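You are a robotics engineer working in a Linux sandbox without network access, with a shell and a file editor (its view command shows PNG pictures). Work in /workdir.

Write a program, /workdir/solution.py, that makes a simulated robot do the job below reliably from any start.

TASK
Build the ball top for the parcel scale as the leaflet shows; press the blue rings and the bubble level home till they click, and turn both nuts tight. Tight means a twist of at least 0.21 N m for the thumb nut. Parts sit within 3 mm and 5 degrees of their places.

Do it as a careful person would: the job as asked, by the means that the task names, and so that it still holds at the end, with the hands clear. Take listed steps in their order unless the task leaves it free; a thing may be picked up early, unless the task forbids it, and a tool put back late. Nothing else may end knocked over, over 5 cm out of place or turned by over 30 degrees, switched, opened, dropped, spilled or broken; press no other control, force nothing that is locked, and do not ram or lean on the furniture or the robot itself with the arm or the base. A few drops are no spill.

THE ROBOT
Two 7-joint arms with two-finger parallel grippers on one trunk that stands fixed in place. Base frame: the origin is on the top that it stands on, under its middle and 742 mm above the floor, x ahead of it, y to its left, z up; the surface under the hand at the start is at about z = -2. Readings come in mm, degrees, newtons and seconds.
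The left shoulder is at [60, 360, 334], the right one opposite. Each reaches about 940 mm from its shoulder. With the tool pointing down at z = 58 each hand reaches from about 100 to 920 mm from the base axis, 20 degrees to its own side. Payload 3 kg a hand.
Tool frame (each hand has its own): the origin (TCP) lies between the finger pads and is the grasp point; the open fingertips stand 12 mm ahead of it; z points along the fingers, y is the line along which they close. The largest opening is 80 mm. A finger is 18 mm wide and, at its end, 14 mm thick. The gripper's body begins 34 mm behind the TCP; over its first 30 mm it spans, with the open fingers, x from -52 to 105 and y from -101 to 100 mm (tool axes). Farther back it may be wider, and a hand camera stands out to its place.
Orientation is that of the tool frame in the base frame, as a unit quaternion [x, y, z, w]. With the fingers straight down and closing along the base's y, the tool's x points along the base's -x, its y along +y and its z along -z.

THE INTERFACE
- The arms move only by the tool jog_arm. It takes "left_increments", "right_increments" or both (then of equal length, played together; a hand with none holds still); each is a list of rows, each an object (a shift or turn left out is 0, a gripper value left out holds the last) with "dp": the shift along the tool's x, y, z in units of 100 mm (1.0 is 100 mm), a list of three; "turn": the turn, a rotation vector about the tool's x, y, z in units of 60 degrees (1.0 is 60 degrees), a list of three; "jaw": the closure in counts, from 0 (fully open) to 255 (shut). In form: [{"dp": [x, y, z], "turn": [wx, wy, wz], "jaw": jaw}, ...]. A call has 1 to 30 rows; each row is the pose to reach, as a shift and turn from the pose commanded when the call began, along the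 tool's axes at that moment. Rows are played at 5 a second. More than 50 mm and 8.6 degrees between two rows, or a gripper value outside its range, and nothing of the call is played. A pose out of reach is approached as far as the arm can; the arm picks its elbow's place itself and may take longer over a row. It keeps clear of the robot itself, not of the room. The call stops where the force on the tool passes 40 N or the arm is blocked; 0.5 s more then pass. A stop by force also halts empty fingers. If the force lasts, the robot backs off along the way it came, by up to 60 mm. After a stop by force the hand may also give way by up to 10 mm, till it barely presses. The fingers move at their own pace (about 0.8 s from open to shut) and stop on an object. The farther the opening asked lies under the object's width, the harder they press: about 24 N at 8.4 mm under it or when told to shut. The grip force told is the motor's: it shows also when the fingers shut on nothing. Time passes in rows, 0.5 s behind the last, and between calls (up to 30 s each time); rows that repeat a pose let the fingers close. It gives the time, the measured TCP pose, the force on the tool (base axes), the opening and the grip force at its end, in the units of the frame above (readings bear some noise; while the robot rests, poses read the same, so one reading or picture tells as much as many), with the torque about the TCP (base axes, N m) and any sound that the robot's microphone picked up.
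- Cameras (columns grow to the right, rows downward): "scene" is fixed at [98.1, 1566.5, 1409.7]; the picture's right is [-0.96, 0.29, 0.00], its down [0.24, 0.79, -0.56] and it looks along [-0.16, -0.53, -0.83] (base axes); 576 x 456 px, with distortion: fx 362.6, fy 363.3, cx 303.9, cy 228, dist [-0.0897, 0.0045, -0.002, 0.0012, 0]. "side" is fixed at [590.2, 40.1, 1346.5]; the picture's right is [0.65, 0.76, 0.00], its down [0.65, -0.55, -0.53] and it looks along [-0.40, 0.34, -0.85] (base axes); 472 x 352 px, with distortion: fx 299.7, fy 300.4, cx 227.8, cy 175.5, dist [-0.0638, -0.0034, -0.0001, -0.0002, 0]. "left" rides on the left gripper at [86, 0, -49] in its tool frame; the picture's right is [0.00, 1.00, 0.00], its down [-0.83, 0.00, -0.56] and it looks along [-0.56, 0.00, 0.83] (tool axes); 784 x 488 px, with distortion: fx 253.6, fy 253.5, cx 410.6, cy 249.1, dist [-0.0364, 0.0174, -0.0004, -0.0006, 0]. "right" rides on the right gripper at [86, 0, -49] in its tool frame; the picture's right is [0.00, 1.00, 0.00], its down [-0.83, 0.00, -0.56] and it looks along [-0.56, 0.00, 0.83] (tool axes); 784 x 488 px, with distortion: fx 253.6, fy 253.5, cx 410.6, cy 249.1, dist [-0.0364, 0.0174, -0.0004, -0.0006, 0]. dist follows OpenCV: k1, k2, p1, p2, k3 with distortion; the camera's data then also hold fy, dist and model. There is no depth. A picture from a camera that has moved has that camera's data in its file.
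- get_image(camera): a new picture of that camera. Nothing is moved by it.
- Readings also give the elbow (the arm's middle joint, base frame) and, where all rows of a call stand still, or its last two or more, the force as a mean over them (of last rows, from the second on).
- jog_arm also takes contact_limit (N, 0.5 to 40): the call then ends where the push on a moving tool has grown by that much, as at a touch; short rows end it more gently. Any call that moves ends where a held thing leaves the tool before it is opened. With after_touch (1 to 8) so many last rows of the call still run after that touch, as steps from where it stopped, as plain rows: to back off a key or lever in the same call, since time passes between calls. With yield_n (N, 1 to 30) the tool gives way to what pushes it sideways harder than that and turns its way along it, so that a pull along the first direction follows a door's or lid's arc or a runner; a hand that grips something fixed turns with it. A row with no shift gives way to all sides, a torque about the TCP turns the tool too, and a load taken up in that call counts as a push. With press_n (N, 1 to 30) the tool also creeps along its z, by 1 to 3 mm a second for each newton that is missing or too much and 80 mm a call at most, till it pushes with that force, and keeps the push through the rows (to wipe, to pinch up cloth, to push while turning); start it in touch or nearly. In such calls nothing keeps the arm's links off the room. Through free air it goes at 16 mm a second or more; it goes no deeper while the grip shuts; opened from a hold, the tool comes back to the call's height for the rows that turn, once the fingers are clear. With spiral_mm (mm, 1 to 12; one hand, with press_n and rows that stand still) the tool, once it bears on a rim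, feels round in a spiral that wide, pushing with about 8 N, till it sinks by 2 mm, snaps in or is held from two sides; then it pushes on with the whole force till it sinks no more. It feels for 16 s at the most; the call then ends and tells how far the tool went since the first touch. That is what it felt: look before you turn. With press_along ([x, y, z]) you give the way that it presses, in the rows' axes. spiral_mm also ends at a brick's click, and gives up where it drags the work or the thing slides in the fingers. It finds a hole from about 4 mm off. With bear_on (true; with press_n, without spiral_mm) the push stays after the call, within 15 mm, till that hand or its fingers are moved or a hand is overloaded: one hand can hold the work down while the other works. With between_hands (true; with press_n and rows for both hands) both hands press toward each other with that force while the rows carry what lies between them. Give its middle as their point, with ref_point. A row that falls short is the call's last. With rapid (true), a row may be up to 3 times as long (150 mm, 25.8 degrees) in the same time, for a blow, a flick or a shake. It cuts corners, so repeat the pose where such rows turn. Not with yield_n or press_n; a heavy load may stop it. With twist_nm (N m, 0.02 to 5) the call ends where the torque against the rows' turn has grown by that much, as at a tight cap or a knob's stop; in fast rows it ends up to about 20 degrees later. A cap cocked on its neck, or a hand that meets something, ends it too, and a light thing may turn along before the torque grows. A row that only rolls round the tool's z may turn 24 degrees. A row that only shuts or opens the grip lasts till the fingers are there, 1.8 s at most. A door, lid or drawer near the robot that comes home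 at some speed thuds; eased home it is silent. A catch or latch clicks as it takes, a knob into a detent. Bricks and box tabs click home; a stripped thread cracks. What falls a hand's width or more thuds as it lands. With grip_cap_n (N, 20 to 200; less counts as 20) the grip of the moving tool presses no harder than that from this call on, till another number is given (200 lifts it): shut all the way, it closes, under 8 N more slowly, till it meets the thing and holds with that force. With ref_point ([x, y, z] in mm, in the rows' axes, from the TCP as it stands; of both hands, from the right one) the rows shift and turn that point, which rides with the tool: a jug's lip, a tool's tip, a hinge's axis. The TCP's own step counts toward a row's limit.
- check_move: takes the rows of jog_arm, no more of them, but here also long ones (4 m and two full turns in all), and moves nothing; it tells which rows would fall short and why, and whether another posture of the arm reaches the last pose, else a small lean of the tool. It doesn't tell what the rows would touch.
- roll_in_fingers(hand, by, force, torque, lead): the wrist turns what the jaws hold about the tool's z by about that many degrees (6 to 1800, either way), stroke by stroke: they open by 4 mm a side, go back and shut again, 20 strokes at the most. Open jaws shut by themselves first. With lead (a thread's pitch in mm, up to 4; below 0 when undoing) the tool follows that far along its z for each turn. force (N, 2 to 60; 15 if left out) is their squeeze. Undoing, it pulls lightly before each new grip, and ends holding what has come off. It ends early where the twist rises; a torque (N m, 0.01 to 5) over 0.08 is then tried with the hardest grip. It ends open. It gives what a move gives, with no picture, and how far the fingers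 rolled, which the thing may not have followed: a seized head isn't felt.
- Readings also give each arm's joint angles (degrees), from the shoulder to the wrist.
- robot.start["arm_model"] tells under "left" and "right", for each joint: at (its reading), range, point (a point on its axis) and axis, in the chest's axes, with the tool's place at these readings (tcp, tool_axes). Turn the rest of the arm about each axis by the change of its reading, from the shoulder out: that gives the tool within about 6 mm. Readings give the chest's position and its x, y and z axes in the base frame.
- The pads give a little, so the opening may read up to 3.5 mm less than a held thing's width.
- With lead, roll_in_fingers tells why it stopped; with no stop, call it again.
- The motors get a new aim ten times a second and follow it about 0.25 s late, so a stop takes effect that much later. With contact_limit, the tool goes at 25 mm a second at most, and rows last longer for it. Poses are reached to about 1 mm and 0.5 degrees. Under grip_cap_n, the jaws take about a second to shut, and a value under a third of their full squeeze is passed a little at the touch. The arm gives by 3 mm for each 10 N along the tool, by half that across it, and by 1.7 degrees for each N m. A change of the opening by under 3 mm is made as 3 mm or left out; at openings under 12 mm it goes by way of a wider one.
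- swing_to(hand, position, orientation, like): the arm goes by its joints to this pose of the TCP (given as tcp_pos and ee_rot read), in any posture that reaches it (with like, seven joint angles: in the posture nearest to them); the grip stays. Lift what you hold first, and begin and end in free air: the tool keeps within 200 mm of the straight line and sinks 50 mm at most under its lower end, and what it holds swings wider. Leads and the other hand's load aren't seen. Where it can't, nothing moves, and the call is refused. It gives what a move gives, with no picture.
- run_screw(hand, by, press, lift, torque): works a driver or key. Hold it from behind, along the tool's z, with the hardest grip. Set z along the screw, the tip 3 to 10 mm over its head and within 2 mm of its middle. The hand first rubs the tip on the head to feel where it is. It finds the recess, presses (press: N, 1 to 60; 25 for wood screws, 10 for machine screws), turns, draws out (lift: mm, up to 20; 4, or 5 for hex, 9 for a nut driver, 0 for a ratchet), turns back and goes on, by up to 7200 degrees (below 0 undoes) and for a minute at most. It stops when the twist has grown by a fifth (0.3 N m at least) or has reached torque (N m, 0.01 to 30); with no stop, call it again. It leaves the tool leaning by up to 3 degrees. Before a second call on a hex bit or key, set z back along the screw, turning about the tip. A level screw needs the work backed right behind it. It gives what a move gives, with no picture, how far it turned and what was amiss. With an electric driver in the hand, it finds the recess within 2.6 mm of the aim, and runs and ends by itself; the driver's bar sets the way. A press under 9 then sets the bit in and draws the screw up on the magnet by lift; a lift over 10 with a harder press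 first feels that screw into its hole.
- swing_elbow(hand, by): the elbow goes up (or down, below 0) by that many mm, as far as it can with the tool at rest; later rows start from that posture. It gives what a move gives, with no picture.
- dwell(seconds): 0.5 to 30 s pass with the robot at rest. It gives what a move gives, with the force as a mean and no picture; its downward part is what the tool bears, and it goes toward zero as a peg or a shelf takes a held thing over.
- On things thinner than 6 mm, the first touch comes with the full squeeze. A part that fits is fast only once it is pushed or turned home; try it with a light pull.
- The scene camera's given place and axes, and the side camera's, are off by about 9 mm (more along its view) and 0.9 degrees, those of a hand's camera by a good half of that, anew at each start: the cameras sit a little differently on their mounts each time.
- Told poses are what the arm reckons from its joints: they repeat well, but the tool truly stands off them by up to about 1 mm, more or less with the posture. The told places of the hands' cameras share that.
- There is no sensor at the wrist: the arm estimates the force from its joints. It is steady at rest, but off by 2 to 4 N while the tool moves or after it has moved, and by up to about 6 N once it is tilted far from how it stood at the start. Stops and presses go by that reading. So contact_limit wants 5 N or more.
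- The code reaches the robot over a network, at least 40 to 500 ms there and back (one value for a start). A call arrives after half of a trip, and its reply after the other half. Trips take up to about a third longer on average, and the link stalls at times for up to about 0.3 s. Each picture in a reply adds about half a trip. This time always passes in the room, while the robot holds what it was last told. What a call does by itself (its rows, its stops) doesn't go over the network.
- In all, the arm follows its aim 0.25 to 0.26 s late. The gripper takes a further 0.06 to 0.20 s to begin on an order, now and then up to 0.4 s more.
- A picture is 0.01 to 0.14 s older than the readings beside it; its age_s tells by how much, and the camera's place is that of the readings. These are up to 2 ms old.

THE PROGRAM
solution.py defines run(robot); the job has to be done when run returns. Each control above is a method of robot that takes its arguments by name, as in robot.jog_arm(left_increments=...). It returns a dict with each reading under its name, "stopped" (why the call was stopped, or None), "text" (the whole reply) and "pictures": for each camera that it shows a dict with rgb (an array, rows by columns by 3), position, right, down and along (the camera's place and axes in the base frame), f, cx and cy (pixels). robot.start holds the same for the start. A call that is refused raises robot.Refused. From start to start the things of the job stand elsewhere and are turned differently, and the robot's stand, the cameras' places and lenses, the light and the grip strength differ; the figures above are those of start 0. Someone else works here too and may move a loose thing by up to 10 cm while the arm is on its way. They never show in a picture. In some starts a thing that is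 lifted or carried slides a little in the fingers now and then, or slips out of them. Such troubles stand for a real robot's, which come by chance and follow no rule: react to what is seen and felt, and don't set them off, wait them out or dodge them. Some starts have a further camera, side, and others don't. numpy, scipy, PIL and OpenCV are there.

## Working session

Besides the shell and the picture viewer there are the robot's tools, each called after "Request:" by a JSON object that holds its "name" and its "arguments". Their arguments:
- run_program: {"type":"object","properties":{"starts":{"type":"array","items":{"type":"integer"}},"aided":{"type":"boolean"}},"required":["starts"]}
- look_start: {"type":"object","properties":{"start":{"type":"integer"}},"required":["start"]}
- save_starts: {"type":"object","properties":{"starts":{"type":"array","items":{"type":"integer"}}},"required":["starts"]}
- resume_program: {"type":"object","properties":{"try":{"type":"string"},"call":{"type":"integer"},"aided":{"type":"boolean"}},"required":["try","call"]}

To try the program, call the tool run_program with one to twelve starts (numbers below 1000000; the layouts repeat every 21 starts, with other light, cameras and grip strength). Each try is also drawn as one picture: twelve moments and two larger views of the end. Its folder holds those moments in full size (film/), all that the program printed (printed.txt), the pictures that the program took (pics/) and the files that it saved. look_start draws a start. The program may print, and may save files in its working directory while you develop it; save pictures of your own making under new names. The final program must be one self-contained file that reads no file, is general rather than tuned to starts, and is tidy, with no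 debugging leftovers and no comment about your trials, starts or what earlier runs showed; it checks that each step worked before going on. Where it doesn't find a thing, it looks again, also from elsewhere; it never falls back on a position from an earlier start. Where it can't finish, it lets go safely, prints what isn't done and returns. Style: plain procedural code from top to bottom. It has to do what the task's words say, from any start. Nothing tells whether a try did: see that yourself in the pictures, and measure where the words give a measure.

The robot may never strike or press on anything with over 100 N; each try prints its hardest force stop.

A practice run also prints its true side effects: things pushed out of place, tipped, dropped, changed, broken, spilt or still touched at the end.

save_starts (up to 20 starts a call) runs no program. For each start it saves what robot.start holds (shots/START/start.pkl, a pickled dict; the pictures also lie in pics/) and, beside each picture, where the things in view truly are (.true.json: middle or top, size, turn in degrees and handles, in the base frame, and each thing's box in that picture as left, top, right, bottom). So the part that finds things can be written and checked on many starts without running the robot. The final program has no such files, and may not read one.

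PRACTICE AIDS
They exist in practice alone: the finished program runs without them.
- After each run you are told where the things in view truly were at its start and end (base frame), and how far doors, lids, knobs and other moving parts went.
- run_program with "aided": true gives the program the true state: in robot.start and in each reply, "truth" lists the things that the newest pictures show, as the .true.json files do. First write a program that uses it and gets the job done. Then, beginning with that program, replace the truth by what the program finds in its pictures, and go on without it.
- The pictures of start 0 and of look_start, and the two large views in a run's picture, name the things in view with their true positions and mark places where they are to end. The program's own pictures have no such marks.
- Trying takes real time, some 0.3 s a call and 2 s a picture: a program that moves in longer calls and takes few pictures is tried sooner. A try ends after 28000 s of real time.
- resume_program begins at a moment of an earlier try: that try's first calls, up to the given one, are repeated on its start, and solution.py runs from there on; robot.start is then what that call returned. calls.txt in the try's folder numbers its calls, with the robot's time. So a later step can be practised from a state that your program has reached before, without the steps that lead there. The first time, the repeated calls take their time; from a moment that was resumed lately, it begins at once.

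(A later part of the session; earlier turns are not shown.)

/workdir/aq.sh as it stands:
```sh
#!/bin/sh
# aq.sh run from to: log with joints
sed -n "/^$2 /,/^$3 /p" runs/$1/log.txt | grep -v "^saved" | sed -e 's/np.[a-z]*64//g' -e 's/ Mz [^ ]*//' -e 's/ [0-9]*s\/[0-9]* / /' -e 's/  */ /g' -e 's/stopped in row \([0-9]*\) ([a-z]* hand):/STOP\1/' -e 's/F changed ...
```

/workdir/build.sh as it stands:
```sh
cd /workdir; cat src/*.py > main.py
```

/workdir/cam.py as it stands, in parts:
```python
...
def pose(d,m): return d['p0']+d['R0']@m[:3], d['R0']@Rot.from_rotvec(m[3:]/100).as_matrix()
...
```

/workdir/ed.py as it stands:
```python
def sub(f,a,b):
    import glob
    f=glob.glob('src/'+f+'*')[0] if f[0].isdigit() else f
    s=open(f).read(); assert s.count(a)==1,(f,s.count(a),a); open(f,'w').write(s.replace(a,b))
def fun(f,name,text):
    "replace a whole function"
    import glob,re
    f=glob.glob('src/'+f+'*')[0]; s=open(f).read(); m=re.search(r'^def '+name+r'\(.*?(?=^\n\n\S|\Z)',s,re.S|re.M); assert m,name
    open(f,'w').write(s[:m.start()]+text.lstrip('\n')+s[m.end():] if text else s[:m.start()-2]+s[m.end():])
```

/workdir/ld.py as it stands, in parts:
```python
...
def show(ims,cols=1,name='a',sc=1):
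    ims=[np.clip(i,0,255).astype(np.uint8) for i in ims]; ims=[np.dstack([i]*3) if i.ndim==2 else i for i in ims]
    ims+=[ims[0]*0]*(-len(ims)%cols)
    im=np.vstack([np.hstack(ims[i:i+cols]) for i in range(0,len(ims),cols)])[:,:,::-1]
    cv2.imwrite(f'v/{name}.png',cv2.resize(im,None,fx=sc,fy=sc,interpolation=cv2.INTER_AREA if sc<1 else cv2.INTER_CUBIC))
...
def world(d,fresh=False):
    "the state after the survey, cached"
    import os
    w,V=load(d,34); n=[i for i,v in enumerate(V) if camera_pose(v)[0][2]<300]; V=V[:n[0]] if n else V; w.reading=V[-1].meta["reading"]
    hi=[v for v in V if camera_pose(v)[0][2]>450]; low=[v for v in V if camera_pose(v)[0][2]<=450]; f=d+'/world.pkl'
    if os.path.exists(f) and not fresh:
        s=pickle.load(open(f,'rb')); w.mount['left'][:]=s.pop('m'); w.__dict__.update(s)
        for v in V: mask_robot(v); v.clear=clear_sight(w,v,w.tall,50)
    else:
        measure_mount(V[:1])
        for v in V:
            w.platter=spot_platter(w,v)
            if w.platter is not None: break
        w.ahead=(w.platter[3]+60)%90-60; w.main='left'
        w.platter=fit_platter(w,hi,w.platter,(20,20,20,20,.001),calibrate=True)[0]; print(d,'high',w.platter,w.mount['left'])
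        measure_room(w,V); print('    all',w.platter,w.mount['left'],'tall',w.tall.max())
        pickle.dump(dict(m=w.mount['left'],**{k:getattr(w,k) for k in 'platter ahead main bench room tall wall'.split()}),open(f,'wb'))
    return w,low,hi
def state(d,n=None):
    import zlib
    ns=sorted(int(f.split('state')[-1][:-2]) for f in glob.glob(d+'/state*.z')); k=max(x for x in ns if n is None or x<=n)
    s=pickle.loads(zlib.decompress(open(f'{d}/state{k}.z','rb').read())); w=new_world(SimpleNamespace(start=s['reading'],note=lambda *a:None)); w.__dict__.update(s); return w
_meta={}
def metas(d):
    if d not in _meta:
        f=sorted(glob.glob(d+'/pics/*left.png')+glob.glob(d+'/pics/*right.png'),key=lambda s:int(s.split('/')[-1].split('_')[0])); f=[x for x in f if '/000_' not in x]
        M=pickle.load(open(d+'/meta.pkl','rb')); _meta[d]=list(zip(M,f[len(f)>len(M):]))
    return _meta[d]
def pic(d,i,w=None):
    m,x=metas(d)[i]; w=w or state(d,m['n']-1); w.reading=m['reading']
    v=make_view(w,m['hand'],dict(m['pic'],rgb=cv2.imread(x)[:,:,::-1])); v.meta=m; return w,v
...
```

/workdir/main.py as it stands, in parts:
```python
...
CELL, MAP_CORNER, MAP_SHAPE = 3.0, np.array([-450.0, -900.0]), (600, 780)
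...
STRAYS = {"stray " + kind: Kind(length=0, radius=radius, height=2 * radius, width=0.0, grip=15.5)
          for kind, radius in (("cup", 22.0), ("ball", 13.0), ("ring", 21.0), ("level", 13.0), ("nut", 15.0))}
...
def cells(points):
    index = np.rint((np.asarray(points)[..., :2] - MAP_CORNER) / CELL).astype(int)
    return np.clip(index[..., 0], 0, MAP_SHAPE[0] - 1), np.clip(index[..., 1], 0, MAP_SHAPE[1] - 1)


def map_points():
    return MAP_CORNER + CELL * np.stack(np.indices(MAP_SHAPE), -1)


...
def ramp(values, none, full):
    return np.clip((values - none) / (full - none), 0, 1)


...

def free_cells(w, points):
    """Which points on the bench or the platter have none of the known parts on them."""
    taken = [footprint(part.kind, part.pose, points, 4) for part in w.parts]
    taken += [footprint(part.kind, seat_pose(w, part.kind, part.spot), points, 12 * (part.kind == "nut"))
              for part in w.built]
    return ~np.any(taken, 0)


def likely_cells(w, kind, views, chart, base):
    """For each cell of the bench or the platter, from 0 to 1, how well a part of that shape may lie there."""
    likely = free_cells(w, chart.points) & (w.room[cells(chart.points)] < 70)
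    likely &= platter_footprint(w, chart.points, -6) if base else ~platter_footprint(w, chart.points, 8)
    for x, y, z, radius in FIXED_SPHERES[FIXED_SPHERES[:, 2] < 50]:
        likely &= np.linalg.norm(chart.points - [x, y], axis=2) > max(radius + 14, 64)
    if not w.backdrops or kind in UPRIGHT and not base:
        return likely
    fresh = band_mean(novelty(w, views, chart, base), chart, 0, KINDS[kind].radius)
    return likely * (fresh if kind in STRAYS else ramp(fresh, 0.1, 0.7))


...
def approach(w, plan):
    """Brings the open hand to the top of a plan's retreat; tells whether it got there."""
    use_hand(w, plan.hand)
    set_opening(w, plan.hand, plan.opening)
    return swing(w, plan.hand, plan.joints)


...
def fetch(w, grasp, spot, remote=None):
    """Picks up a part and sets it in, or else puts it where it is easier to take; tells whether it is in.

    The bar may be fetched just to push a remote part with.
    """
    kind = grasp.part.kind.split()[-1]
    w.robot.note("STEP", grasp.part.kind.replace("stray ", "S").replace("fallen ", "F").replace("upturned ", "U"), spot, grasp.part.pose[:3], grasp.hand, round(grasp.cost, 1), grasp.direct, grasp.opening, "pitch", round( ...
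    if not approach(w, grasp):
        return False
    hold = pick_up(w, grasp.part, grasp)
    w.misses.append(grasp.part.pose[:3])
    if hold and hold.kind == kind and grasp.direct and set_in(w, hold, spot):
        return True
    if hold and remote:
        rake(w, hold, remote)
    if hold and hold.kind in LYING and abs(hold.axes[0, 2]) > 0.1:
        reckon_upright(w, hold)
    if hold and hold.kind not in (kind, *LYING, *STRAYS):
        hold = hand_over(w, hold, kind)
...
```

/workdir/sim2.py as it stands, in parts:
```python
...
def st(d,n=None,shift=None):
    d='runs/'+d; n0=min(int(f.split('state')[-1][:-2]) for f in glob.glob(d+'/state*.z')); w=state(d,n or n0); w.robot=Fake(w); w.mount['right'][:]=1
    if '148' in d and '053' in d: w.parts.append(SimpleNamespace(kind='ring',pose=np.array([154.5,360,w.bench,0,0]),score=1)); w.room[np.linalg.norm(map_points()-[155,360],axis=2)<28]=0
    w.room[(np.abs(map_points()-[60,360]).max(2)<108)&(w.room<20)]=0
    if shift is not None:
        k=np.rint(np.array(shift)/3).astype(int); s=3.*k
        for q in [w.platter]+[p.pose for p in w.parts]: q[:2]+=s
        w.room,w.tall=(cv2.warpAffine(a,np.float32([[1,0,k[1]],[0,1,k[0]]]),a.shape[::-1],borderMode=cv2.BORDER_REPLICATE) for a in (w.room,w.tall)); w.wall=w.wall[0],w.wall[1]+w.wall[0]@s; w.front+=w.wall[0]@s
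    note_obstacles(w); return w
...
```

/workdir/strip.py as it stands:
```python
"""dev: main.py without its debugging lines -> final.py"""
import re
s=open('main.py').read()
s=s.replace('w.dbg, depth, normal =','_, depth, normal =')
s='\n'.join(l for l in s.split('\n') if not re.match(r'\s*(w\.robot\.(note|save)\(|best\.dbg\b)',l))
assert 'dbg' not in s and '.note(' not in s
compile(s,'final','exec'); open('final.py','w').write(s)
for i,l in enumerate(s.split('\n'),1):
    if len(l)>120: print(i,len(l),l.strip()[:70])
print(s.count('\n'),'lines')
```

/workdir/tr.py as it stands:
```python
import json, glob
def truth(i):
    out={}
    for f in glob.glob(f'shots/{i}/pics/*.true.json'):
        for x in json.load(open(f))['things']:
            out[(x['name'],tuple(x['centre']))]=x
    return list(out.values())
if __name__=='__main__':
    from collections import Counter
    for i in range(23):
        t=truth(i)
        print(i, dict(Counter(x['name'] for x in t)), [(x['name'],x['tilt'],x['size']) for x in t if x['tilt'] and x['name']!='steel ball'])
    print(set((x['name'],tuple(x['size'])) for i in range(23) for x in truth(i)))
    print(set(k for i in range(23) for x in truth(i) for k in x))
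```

View /workdir/v/a.png

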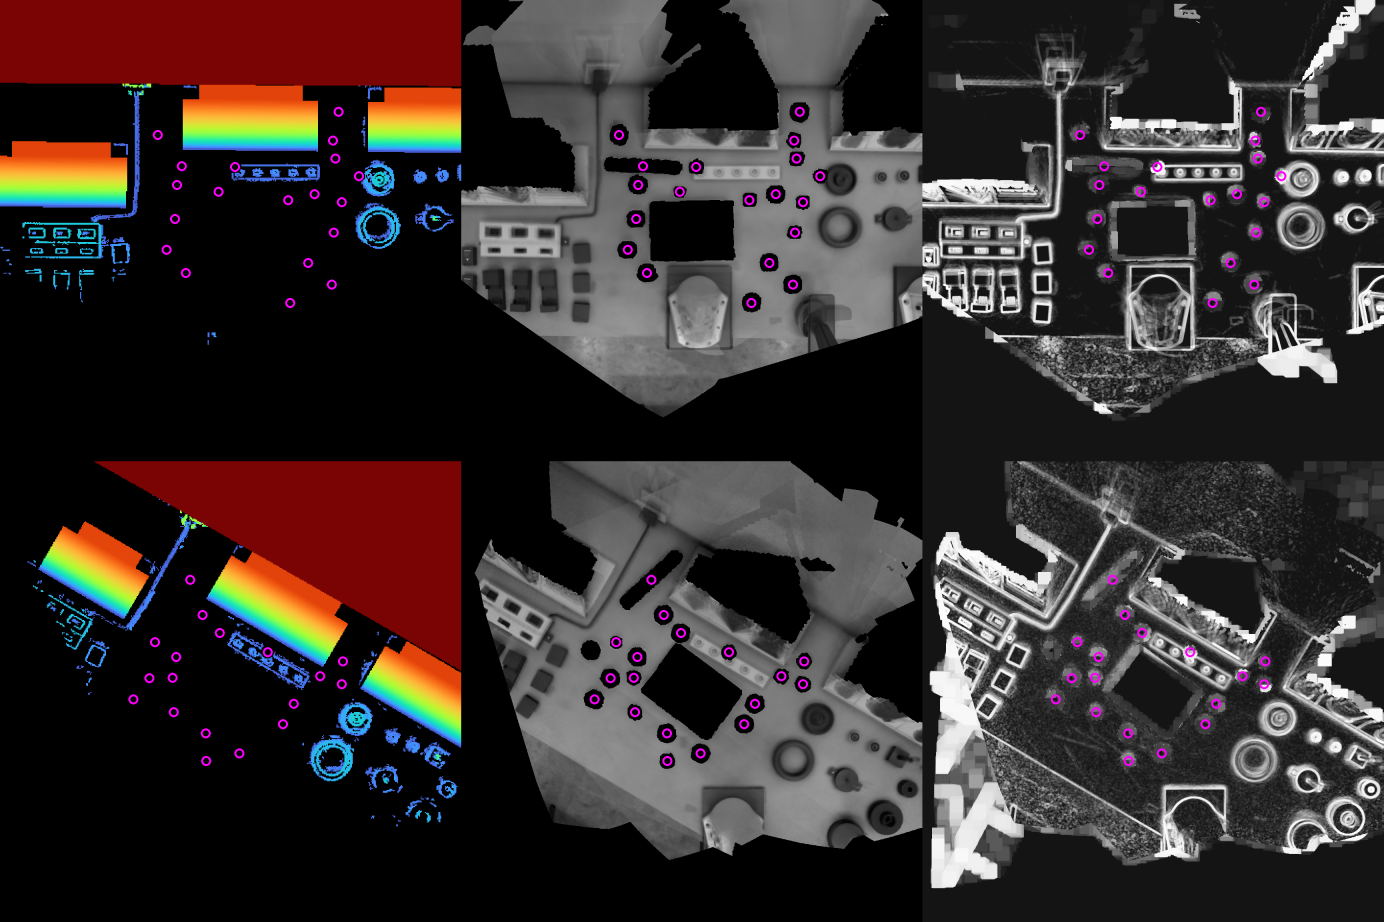

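```bash
cd /workdir && grep -n "w\.front" src/*.py | cut -c1-170; for a in "149 100 103" "151 243 247" "152 245 248" "153 154 157" "154 144 147"; do set -- $a; echo == $1; sh aq.sh 061_start$1 $2 $3 170; done
```

```text
src/70_pick.py:283:    spots = spots[(spots @ w.wall[0] > w.front) & ~w.reserved[cells(spots)]]
src/85_shift.py:27:    barred = map_points()[(w.room > 0) | (np.abs(map_points() @ w.wall[0] - w.front + 30) < CELL)]
src/90_run.py:23:    w.front = min(pose[:2] @ w.wall[0] for pose in [w.platter] + [part.pose for part in w.parts])
== 149
100 l conta=6 [731.9 813.9 35.1] F [1 0 2] op 50.4 q [-32 68 -2 57 -5 44 -150] 
101 l [731.9 813.9 35.1] F [1 0 2] op 0.0 q [-32 68 -2 57 -5 44 -150] 
102 l [731.9 813.9 35.1] F [1 0 2] op 49.7 q [-32 68 -2 57 -5 44 -150] 
103 l [731.8 814.3 114.4] F [2 1 0] op 49.7 q [-32 59 -2 61 -5 49 -150] 
== 151
243 l [366.3 303.8 61.6] F [1 1 1] op 23.7 q [-74 -37 106 162 82 36 55] 
 off [0.1 -0.5 4.5]
244 l conta=6 [365.7 303.8 50.5] F [1 1 0] op 23.7 q [-77 -38 110 162 85 35 53] 
 base 35.4
 in [0.1 0.1 35.4]
245 l [365.6 303.5 50.5] F [1 1 1] op 32.7 q [-77 -38 110 162 85 35 53] 
246 l [365.4 302.5 107.5] F [0 1 0] op 32.7 q [-57 -38 87 166 70 40 64] 
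247 pic 64 left
== 152
245 l conta=6 [571. 608.6 28.9] F [1 1 -1] op 50.0 q [-26 34 0 121 0 25 -116] 
246 l [570.9 608.6 29.1] F [0 1 -1] op 0.0 q [-26 34 0 121 0 25 -116] 
247 l [571. 608.6 29.] F [1 1 -1] op 50.0 q [-26 34 0 121 0 25 -116] 
248 l [570.2 608.3 109.] F [1 -1 -2] op 50.0 q [-26 23 0 124 0 33 -116] 
== 153
154 l conta=6 [505.2 742.8 31.1] F [0 2 0] op 50.2 q [-41 36 0 117 0 27 -91] 
155 l [505.3 742.8 31.1] F [0 2 0] op 0.0 q [-41 36 0 117 0 27 -91] 
156 l [505.3 742.8 31.1] F [1 2 0] op 50.4 q [-41 36 0 117 0 27 -91] 
157 l [504.9 742.2 111.9] F [0 1 -2] op 50.4 q [-41 25 0 119 0 35 -91] 
== 154
144 r conta=6 [302. 379.1 34.6] F [-1 0 0] op 50.0 q [68 67 7 56 -8 58 45] 
145 r [302. 379.1 34.7] F [-1 0 -1] op 0.0 q [68 67 7 56 -8 58 45] 
146 r [302. 379.1 34.7] F [-1 0 -1] op 50.4 q [68 67 7 56 -8 58 45] 
147 r [301.4 378.5 195.] F [-2 2 -1] op 50.4 q [67 53 8 58 -7 70 45] 
```

```bash
cd /workdir && python - <<'E'
from ed import *
sub('90','''    w.front = min(pose[:2] @ w.wall[0] for pose in [w.platter] + [part.pose for part in w.parts])
''','''    w.kit = np.array([w.platter[:2]] + [part.pose[:2] for part in w.parts])
''')
sub('70','spots = spots[(spots @ w.wall[0] > w.front) & ~w.reserved[cells(spots)]]','spots = spots[(off_kit(w, spots) < 0) & ~w.reserved[cells(spots)]]')
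sub('85','(np.abs(map_points() @ w.wall[0] - w.front + 30) < CELL)]','(np.abs(off_kit(w, map_points()) - 30) < CELL)]')
sub('60','''def free_cells(w, points):''','''def off_kit(w, points):
    """How far each point lies outside the rectangle of the bench on which this job's things were laid out."""
    sides = np.array([w.wall[0], w.wall[0][::-1] * [-1, 1]])
    sides = np.vstack([sides, -sides]).T
    return (points @ sides - (w.kit @ sides).max(0)).max(-1)


def free_cells(w, points):''')
sub('60','''    return likely * (fresh if kind in STRAYS else ramp(fresh, 0.1, 0.7))
''','''    return likely * (fresh * (off_kit(w, chart.points) < 150) if kind in STRAYS else ramp(fresh, 0.1, 0.7))
''')
sub('90','''    if not approach(w, grasp):
        return False
    hold = pick_up''','''    if not approach(w, grasp):
        w.misses += [grasp.part.pose[:3]] * (grasp.part.kind in STRAYS)
        return False
    hold = pick_up''')
s=open('ld.py').read()
s=s.replace("w.__dict__.update(s); return w\n_meta","w.__dict__.update(s)\n    if 'kit' not in s: w0=w if k==ns[0] else state(d,ns[0]); w.kit=np.array([w0.platter[:2]]+[p.pose[:2] for p in w0.parts])\n    return w\n_meta")
open('ld.py','w').write(s)
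s=open('sim2.py').read().replace("w.front+=w.wall[0]@s","w.kit+=s"); open('sim2.py','w').write(s)
E
sh build.sh; grep -n "front" *.py | grep -v "^t[0-9]\|fallback\|final" | cut -c1-120; (timeout 550 python sim2.py 061_start152 > /tmp/a.txt 2>&1 &); timeout 550 python sim2.py 061_start149 2>&1 | tail -3 | cut -c1-700; sleep 20; cut -c1-1200 /tmp/a.txt
```

```text
84s SHIFT [0. 0.] [] [0. 0.], c, c, c, c, level[650 923]l c14 p-12 RELAY o32 [ 0  0 27  0 50] r55 [ 0  0 80], bar[861 778]l c25 p-12 RELAY o32 [-96   1  24   0   0] r43 [ 0  0 80], b, RAKE (array([568.73, 960.69,  29.38]), array([  8.02, -91.65,   0.  ]), np.float64(11.356205957226615), array([ 0.,  0., 80.])), c, b, b, b, b, b, r, r, r, r, r, l, b, n, n OK
```

```bash
cd /workdir && sleep 60; cut -c1-1500 /tmp/a.txt; cat sim.py | head -70 | cut -c1-200
```

```text
155s SHIFT [  60. -260.] [('ring', array([385., 119.])), ('nut', array([368., 200.])), ('ball', array([361.,  33.])), ('ball', array([266.,  59.]))] [739.   0.], ring[385 119]l c10 RELAY o52 [  0   0  16   0 196] r55 [ 0  0 80], SHIFT [  60. -260.] [('nut', array([368., 200.])), ('ball', array([361.,  33.])), ('ball', array([266.,  59.]))] [739.   0.], nut[368 200]l c10 RELAY o41 [  0   0  18   0 230] r55 [ 0  0 80], SHIFT [  60. -260.] [('ball', array([361.,  33.])), ('ball', array([266.,  59.]))] [739.   0.], ball[361  33]l c10 RELAY o37 [  0   0  18   0 350] r55 [ 0  0 80], SHIFT [  60. -260.] [('ball', array([266.,  59.]))] [739.   0.], ball[266  59]l c10 RELAY o37 [  0   0  18   0 250] r55 [ 0  0 80], SHIFT [  60. -260.] [] [739.   0.], SHIFT [0. 0.] [] [0. 0.], c, c, c, c, cup[140 521]l c10 p-12 o50 [  0   0  39   0 210] r55 [ 0  0 80], b, b, b, b, b, r, r, r, ring[ 46 194]l c10 p-12 o52 [  0   0  17   0 104] r55 [ 0  0 80], ring[643  44]l c13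 o80 [  1  15  16   0 128] r43 [-30   0 280], l, b, n, n OK
"""dev: kinematic dry run of all the planning on a surveyed room"""
from ld import *
import main,os
class Fake:
    class Refused(Exception): pass
    def __init__(s,w): s.w=w; s.out=[]; s.width=66
    def note(s,*a):
        if a[0]=='STEP': s.out.append(f"{a[1]}{a[3][:2].round().astype(int)}{a[4][0]} c{a[5]:.0f}"+(f" p{a[9]}" if a[9] else '')+' RELAY'*(not a[6])+f' o{a[7]:.0f} {a[10]} r{a[12][0]}{a[12][1]} {a[13]
        elif a[0][0]!=' ': s.out.append(' '.join(map(str,a)))
    def save(s,w): pass
    def at(s,h,q,**k):
        o,f=link_frames(h,q); return {**s.w.reading,h+'_joint angles':q,h+'_tcp_pos':o[0,6],h+'_ee_rot':Rotation.from_matrix(f[0,6]).as_quat(),'stopped':None,'text':'','heard':'snap',**k}
    def swing_to(s,hand,like,**k): return s.at(hand,np.array(like))
    def jog_arm(s,**k):
        h='left' if 'left_increments' in k else 'right'; q=joints_of(s.w,h); p,a=s.w.aim[h]; op=s.w.reading[h+'_opening']; ok=[True]
        for r in k[h+'_increments']:
            if 'dp' in r: q,ok=solve_joints(h,q,p+a@np.array(r['dp'])*100,a@turn(np.array(r['turn'])*60),8); q=q[0]
            if 'jaw' in r: op=max(80*(1-r['jaw']/255),s.width if r['jaw']==255 else 0)
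        if not ok[0]: s.note('SHORT',q.round())
        return s.at(h,q,**{h+'_opening':op})
def seen(w,part,view): w.robot.width=KINDS[part.kind].width; return part.pose
main.take_picture=lambda w,h:None; main.spot_again=seen; main.see_held=lambda *a:None; main.track_platter=lambda *a:0; main.in_place=lambda *a:True; main.search_bench=main.look_about=lambda *a:[]
def tight(w,hold): r=sum(roll_room(w,hold.hand)); q=joints_of(w,hold.hand); r<250 and w.robot.note('roll',r,q.round(),arm_gap(w,hold.hand,q,joints_of(w,OTHER[hold.hand]),JOG_MARGIN)); return True
main.tighten=tight
sp=main.slide_platter
def slide2(w,s): w.robot.width=66; sp(w,s)
main.slide_platter=slide2
sw=main.swing
def swing2(w,h,g):
    r=sw(w,h,g)
    if not r: w.robot.note('NOWAY',h,joints_of(w,h).round(),g.round())
    return r
main.swing=swing2
def start(d):
    f=d+'/stock.pkl'
    if not os.path.exists(f): pickle.dump(SimpleNamespace(**{k:v for k,v in vars(start0(d)).items() if k not in('robot','hand_maps','arm_map')}),open(f,'wb'))
    w=pickle.load(open(f,'rb')); w.reserved=np.zeros(MAP_SHAPE,bool); w.robot=Fake(w); note_obstacles(w); return w
def start0(d):
    w,V,hi=world(d); main.survey=lambda w:V; w.robot=Fake(w); take_stock(w); w.aim={h:pose_of(w,h) for h in SIDE}; w.mount['right'][:]=1; w.reading.update(stopped=None,text=''); return w
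if __name__=='__main__':
  for d in sys.argv[1:]:
    w=start(d); t=time.time()
    try: build(w); r='OK'
    except Unfinished as e: r=f'UNFINISHED {e} {[(p.kind,p.pose[:2].round()) for p in w.parts if p.kind in str(e)]}'
    print(d[5:],f'{time.time()-t:.0f}s',', '.join(w.robot.out),r,flush=True)
```

```bash
cd /workdir; python strip.py
```

```text
2359 lines
```

Request:
{"name": "run_program", "arguments": {"starts": [155,156,157,158,159,160]}}

```text
start 155: the program ran to its end; ended at 1361 s after 718 calls; force stops 0; side effects: none; picture: runs/062_start155/film.png
truly, at the start (base frame, mm): ball top platter middle [229.0, 52.0, 25.0], turned 168.0 degrees; ball cup middle [229.0, 397.0, 7.0], turned -3.0 degrees; steel ball middle [475.0, -133.0, 4.0], turned -101.0 degrees; ball cup middle [174.0, 249.0, 7.0], turned -24.0 degrees; steel ball middle [393.0, 205.0, 4.0], turned 44.0 degrees; ball cup middle [277.0, 235.0, 7.0], turned -102.0 degrees; steel ball middle [422.0, -17.0, 10.0], turned 86.0 degrees; ball cup middle [185.0, 326.0, 7.0], turned -130.0 degrees; steel ball middle [582.0, -196.0, 4.0], turned -168.0 degrees; ball cup middle [314.0, 341.0, 7.0], turned -18.0 degrees; steel ball middle [232.0, -128.0, 4.0], turned -126.0 degrees; stop bar middle [471.0, 246.0, 4.0], turned -103.0 degrees; retaining ring middle [343.0, -230.0, -3.0], turned -180.0 degrees; retaining ring middle [178.0, -216.0, -3.0], turned -121.0 degrees; retaining ring middle [108.0, -88.0, -3.0], turned 173.0 degrees; retaining ring middle [329.0, -105.0, -3.0], turned 7.0 degrees
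truly, at the end (base frame, mm): ball top platter middle [265.0, 107.0, 25.0], turned 164.0 degrees; ball cup middle [357.0, 137.0, 17.0], turned 140.0 degrees; steel ball middle [202.0, 180.0, 30.0], turned 23.0 degrees; ball cup middle [267.0, 116.0, 17.0], turned -69.0 degrees; steel ball middle [337.0, 66.0, 30.0], turned 64.0 degrees; ball cup middle [337.0, 66.0, 17.0], turned 131.0 degrees; steel ball middle [183.0, 110.0, 30.0], turned 73.0 degrees; ball cup middle [202.0, 179.0, 17.0], turned -167.0 degrees; steel ball middle [357.0, 137.0, 30.0], turned 169.0 degrees; ball cup middle [182.0, 110.0, 17.0], turned 173.0 degrees; steel ball middle [268.0, 116.0, 30.0], turned -65.0 degrees; stop bar middle [246.0, 40.0, 34.0], turned 165.0 degrees; retaining ring middle [182.0, 110.0, 30.0], turned 85.0 degrees; retaining ring middle [267.0, 116.0, 30.0], turned -136.0 degrees; retaining ring middle [202.0, 179.0, 30.0], turned -164.0 degrees; retaining ring middle [357.0, 137.0, 30.0], turned 67.0 degrees
The ball top is built.

start 156: the program ran to its end; ended at 1264 s after 657 calls; force stops 0; side effects: none; picture: runs/062_start156/film.png
truly, at the start (base frame, mm): ball top platter middle [512.0, 485.0, 26.0], turned -129.0 degrees; ball cup middle [694.0, 668.0, 8.0], turned 164.0 degrees; steel ball middle [636.0, 483.0, 5.0], turned 161.0 degrees; ball cup middle [627.0, 706.0, 8.0], turned -37.0 degrees; steel ball middle [351.0, 510.0, 5.0], turned 22.0 degrees; ball cup middle [877.0, 579.0, 8.0], turned -99.0 degrees; steel ball middle [335.0, 402.0, 5.0], turned 84.0 degrees; ball cup middle [621.0, 618.0, 8.0], turned 126.0 degrees; steel ball middle [576.0, 310.0, 11.0], turned 58.0 degrees; ball cup middle [393.0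, 666.0, 8.0], turned -130.0 degrees; steel ball middle [451.0, 321.0, 5.0], turned -48.0 degrees; stop bar middle [748.0, 581.0, 5.0], turned -122.0 degrees; retaining ring middle [388.0, 567.0, -2.0], turned 102.0 degrees; retaining ring middle [203.0, 480.0, -2.0], turned 104.0 degrees; retaining ring middle [476.0, 157.0, -2.0], turned -74.0 degrees; retaining ring middle [370.0, 356.0, -2.0], turned 62.0 degrees
truly, at the end (base frame, mm): ball top platter middle [512.0, 485.0, 26.0], turned -129.0 degrees; ball cup middle [477.0, 410.0, 18.0], turned 113.0 degrees; steel ball middle [422.0, 456.0, 31.0], turned 48.0 degrees; ball cup middle [522.0, 580.0, 18.0], turned 154.0 degrees; steel ball middle [477.0, 410.0, 31.0], turned -57.0 degrees; ball cup middle [422.0, 456.0, 18.0], turned -41.0 degrees; ball cup middle [506.0, 490.0, 18.0], turned 87.0 degrees; steel ball middle [506.0, 490.0, 31.0], turned 99.0 degrees; ball cup middle [578.0, 535.0, 18.0], turned 12.0 degrees; stop bar middle [566.0, 441.0, 35.0], turned -129.0 degrees; retaining ring middle [578.0, 535.0, 31.0], turned -107.0 degrees; retaining ring middle [422.0, 456.0, 31.0], turned 127.0 degrees; retaining ring middle [477.0, 410.0, 31.0], turned 149.0 degrees; retaining ring middle [506.0, 490.0, 31.0], turned 103.0 degrees; retaining ring middle [522.0, 580.0, 31.0], turned -2.0 degrees; bubble level middle [463.0, 525.0, 22.0], turned 122.0 degrees
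The ball top is built.

start 157: the program ran to its end; ended at 1257 s after 661 calls; force stops 0; side effects: none; picture: runs/062_start157/film.png
truly, at the start (base frame, mm): ball top platter middle [331.0, 309.0, 31.0], turned -96.0 degrees; ball cup middle [453.0, 523.0, 14.0], turned 178.0 degrees; steel ball middle [535.0, 314.0, 10.0], turned 74.0 degrees; ball cup middle [200.0, 292.0, 14.0], turned 1.0 degrees; steel ball middle [376.0, 517.0, 10.0], turned -71.0 degrees; ball cup middle [188.0, 426.0, 14.0], turned 135.0 degrees; steel ball middle [470.0, 111.0, 16.0], turned -83.0 degrees; ball cup middle [196.0, 512.0, 14.0], turned -65.0 degrees; steel ball middle [522.0, 32.0, 10.0], turned -7.0 degrees; ball cup middle [305.0, 510.0, 14.0], turned 159.0 degrees; steel ball middle [337.0, 136.0, 10.0], turned -45.0 degrees; stop bar middle [512.0, 496.0, 11.0], turned -88.0 degrees; retaining ring middle [109.0, 224.0, 3.0], turned -38.0 degrees; retaining ring middle [457.0, -16.0, 3.0], turned 78.0 degrees; retaining ring middle [382.0, -14.0, 3.0], turned 168.0 degrees; retaining ring middle [195.0, 132.0, 3.0], turned 61.0 degrees
truly, at the end (base frame, mm): ball top platter middle [330.0, 309.0, 31.0], turned -96.0 degrees; ball cup middle [359.0, 387.0, 24.0], turned -131.0 degrees; steel ball middle [270.0, 236.0, 36.0], turned -37.0 degrees; ball cup middle [288.0, 394.0, 24.0], turned 35.0 degrees; steel ball middle [342.0, 228.0, 36.0], turned -129.0 degrees; ball cup middle [270.0, 236.0, 24.0], turned -90.0 degrees; steel ball middle [359.0, 386.0, 36.0], turned -39.0 degrees; ball cup middle [323.0, 310.0, 24.0], turned -82.0 degrees; steel ball middle [287.0, 394.0, 36.0], turned 132.0 degrees; ball cup middle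 [342.0, 228.0, 24.0], turned 51.0 degrees; steel ball middle [323.0, 310.0, 36.0], turned -14.0 degrees; stop bar middle [400.0, 302.0, 41.0], turned -96.0 degrees; retaining ring middle [270.0, 236.0, 37.0], turned 27.0 degrees; retaining ring middle [323.0, 310.0, 37.0], turned 111.0 degrees; retaining ring middle [342.0, 228.0, 37.0], turned 112.0 degrees; retaining ring middle [288.0, 394.0, 37.0], turned 165.0 degrees
The ball top is built.

start 158: the program ran to its end; ended at 1095 s after 564 calls; force stops 0; side effects: none; picture: runs/062_start158/film.png
truly, at the start (base frame, mm): ball top platter middle [489.0, 490.0, 25.0], turned -119.0 degrees; ball cup middle [384.0, 592.0, 7.0], turned -139.0 degrees; steel ball middle [540.0, 835.0, 4.0], turned 41.0 degrees; ball cup middle [567.0, 718.0, 7.0], turned -26.0 degrees; steel ball middle [335.0, 544.0, 4.0], turned -137.0 degrees; ball cup middle [315.0, 643.0, 7.0], turned 161.0 degrees; steel ball middle [592.0, 101.0, 4.0], turned -40.0 degrees; ball cup middle [648.0, 681.0, 7.0], turned -72.0 degrees; steel ball middle [261.0, 583.0, 4.0], turned 88.0 degrees; ball cup middle [400.0, 726.0, 7.0], turned 51.0 degrees; steel ball middle [598.0, 480.0, 4.0], turned 112.0 degrees; stop bar middle [713.0, 593.0, 4.0], turned -121.0 degrees; retaining ring middle [316.0, 486.0, -3.0], turned -48.0 degrees; retaining ring middle [355.0, 355.0, -3.0], turned -134.0 degrees; retaining ring middle [273.0, 318.0, -3.0], turned -115.0 degrees; retaining ring middle [435.0, 177.0, -3.0], turned 68.0 degrees
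truly, at the end (base frame, mm): ball top platter middle [488.0, 490.0, 25.0], turned -119.0 degrees; ball cup middle [482.0, 585.0, 17.0], turned -8.0 degrees; steel ball middle [481.0, 493.0, 30.0], turned -27.0 degrees; ball cup middle [481.0, 494.0, 17.0], turned -75.0 degrees; steel ball middle [467.0, 410.0, 30.0], turned 92.0 degrees; ball cup middle [467.0, 410.0, 17.0], turned 82.0 degrees; steel ball middle [403.0, 445.0, 30.0], turned 148.0 degrees; ball cup middle [545.0, 550.0, 17.0], turned 50.0 degrees; steel ball middle [545.0, 550.0, 30.0], turned 89.0 degrees; ball cup middle [404.0, 445.0, 17.0], turned 163.0 degrees; steel ball middle [482.0, 585.0, 30.0], turned -138.0 degrees; stop bar middle [548.0, 456.0, 34.0], turned -119.0 degrees; retaining ring middle [467.0, 410.0, 30.0], turned -137.0 degrees; retaining ring middle [482.0, 585.0, 30.0], turned -73.0 degrees; retaining ring middle [404.0, 445.0, 30.0], turned -153.0 degrees; retaining ring middle [545.0, 550.0, 30.0], turned -171.0 degrees
The ball top is built.

start 159: the program ran to its end; ended at 967 s after 580 calls; force stops 0; side effects: none; picture: runs/062_start159/film.png
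truly, at the start (base frame, mm): ball top platter middle [392.0, 577.0, 26.0], turned -100.0 degrees; ball cup middle [273.0, 833.0, 9.0], turned -144.0 degrees; steel ball middle [207.0, 723.0, 5.0], turned -119.0 degrees; ball cup middle [383.0, 799.0, 9.0], turned -23.0 degrees; steel ball middle [213.0, 492.0, 5.0], turned -38.0 degrees; ball cup middle [494.0, 888.0, 9.0], turned -116.0 degrees; steel ball middle [595.0, 535.0, 5.0], turned 56.0 degrees; ball cup middle [457.0, 738.0, 9.0], turned 134.0 degrees; steel ball middle [563.0, 473.0, 5.0], turned 99.0 degrees; ball cup middle [181.0, 621.0, 9.0], turned -139.0 degrees; steel ball middle [573.0, 254.0, 5.0], turned -67.0 degrees; stop bar middle [570.0, 741.0, 6.0], turned -94.0 degrees; retaining ring middle [233.0, 326.0, -1.0], turned -122.0 degrees; retaining ring middle [259.0, 620.0, -1.0], turned 34.0 degrees; retaining ring middle [235.0, 416.0, -1.0], turned 23.0 degrees; retaining ring middle [402.0, 292.0, -1.0], turned 48.0 degrees
truly, at the end (base frame, mm): ball top platter middle [392.0, 577.0, 26.0], turned -100.0 degrees; ball cup middle [355.0, 665.0, 19.0], turned -144.0 degrees; steel ball middle [427.0, 652.0, 31.0], turned 171.0 degrees; ball cup middle [326.0, 507.0, 19.0], turned 8.0 degrees; steel ball middle [327.0, 507.0, 31.0], turned -12.0 degrees; ball cup middle [427.0, 652.0, 19.0], turned 14.0 degrees; steel ball middle [356.0, 665.0, 31.0], turned 117.0 degrees; ball cup middle [397.0, 495.0, 19.0], turned 14.0 degrees; steel ball middle [398.0, 494.0, 31.0], turned 63.0 degrees; ball cup middle [384.0, 578.0, 19.0], turned -138.0 degrees; steel ball middle [384.0, 577.0, 31.0], turned -68.0 degrees; stop bar middle [461.0, 564.0, 36.0], turned -100.0 degrees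; retaining ring middle [326.0, 507.0, 32.0], turned -63.0 degrees; retaining ring middle [427.0, 652.0, 32.0], turned 83.0 degrees; retaining ring middle [355.0, 665.0, 32.0], turned -58.0 degrees; retaining ring middle [384.0, 578.0, 32.0], turned 118.0 degrees
The ball top is built.

start 160: the program ran to its end; ended at 1270 s after 717 calls; force stops 0; side effects: none; picture: runs/062_start160/film.png
truly, at the start (base frame, mm): ball top platter middle [343.0, 33.0, 33.0], turned -99.0 degrees; ball cup middle [316.0, 307.0, 16.0], turned -40.0 degrees; steel ball middle [240.0, 153.0, 12.0], turned -51.0 degrees; ball cup middle [238.0, 299.0, 16.0], turned 160.0 degrees; steel ball middle [437.0, 245.0, 12.0], turned 163.0 degrees; ball cup middle [168.0, -25.0, 16.0], turned -105.0 degrees; steel ball middle [361.0, -146.0, 12.0], turned 80.0 degrees; ball cup middle [371.0, 198.0, 16.0], turned 133.0 degrees; steel ball middle [466.0, -248.0, 12.0], turned 127.0 degrees; ball cup middle [308.0, 371.0, 16.0], turned -12.0 degrees; steel ball middle [434.0, -179.0, 18.0], turned 78.0 degrees; stop bar middle [544.0, 184.0, 13.0], turned -100.0 degrees; retaining ring middle [177.0, -100.0, 5.0], turned 34.0 degrees; retaining ring middle [121.0, -198.0, 5.0], turned 164.0 degrees; retaining ring middle [301.0, -156.0, 5.0], turned 68.0 degrees; retaining ring middle [230.0, -193.0, 5.0], turned -21.0 degrees
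truly, at the end (base frame, mm): ball top platter middle [342.0, 34.0, 33.0], turned -99.0 degrees; ball cup middle [278.0, -37.0, 26.0], turned -129.0 degrees; steel ball middle [350.0, -49.0, 38.0], turned 106.0 degrees; ball cup middle [334.0, 35.0, 26.0], turned -162.0 degrees; steel ball middle [334.0, 35.0, 38.0], turned 89.0 degrees; ball cup middle [375.0, 109.0, 26.0], turned -14.0 degrees; steel ball middle [304.0, 121.0, 38.0], turned 87.0 degrees; ball cup middle [349.0, -49.0, 26.0], turned 24.0 degrees; steel ball middle [278.0, -36.0, 38.0], turned 29.0 degrees; ball cup middle [304.0, 121.0, 26.0], turned -12.0 degrees; steel ball middle [375.0, 109.0, 38.0], turned -132.0 degrees; stop bar middle [411.0, 22.0, 43.0], turned 81.0 degrees; retaining ring middle [375.0, 109.0, 39.0], turned 151.0 degrees; retaining ring middle [278.0, -37.0, 39.0], turned 154.0 degrees; retaining ring middle [349.0, -49.0, 39.0], turned -44.0 degrees; retaining ring middle [334.0, 35.0, 39.0], turned -10.0 degrees
The ball top is built.
```

```bash
cd /workdir; python sm.py 062 | cut -c1-420; python - <<'E'
from ld import *
d='runs/062_start160'
ms=metas(d); n=len(ms)
w,v=pic(d,n-1,state(d)); w,v2=pic(d,23,state(d,100)); w,v3=pic(d,n-9,state(d))
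show([v.rgb,v2.rgb],2,sc=1)
E
```

```text
062_start155  SHIFT [40. 60.]|le~ FAIL@77 looka SHIFT [40. 60.]|leR~ SHIFT [40. 60.] SHIFT [0. 0.]|cuR held[-1 0 -3 0 0]|cuR|cuR-12|cu-12|cuR-24 SHORT@211 FAIL@213 looka|cuR-36~|cuR|ba|ba12|ba|ba|baR|ri|ri|ri-12|ri|riR-12|riR12|riR-12|le|bas|nu 2110:T-0.08 2140:T-0.29|nuR 2090:T0.1 2120:T-0.16
062_start156  SHIFT [0. 0.]|cu|cu|cus|cu|cu53~|cu|ba|ba|ba|ba|ba|ri|ri FAIL@314 looka|ri|ri|ri|ri-12|le SLIP@440 THUD@440 FAIL@440 looka|Fl-33~|les|ba(0.45)|nu 2100:T-0.06 2430:T-0.04 2460:T-0.04|nu 2100:T-0.03 2130:T-0.29
062_start157  SHIFT [0. 0.]|cu|cu|cu12s|cuR-24|cu53~|cuR|ba|ba|baR|ba|ba-12|ri|ri tipsT|riR|ri|riR-24~|riR-12|le12|ba|nu 270:T0.03 2170:T-0.04 2200:T-0.25|nu 2070:T-0.01 2100:T-0.14
062_start158  SHIFT [0. 0.]|cus|cu|cu|cu|cu|ba|ba|ba|ba|ba|ri|ri|ri|ri|ri|les|bas|nu 2110:T-0.17 2140:T-0.29|nu 2100:T-0.16 2130:T-0.16
062_start159  SHIFT [0. 0.]|cu|cu|cu|cu|cu|ba|ba|ba|ba-12(0.54)|ba12|ri|ri|ri|ri-12|ri-12|les|bas|nu 2100:T-0.2 2130:T-0.05|nu 1500:T0.0 2440:T-0.22 2470:T-0.32
062_start160  SHIFT [0. 0.]|cu FAIL@86 looka|cu|cu|cu-12|cu-12|Uc~|cus|ba|ba|ba|ba|ba|ris|ri|ri|ri|ri-12|leRs|bas(0.47)|nu SLIP@504 FAIL@505 looka|Un~ SLIP@525 FAIL@525 looka|Un~|nu 2090:T-0.26 2120:T-0.22(0.56)|nuR-12~|nu 2110:T-0.01 2140:T-0.14
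```

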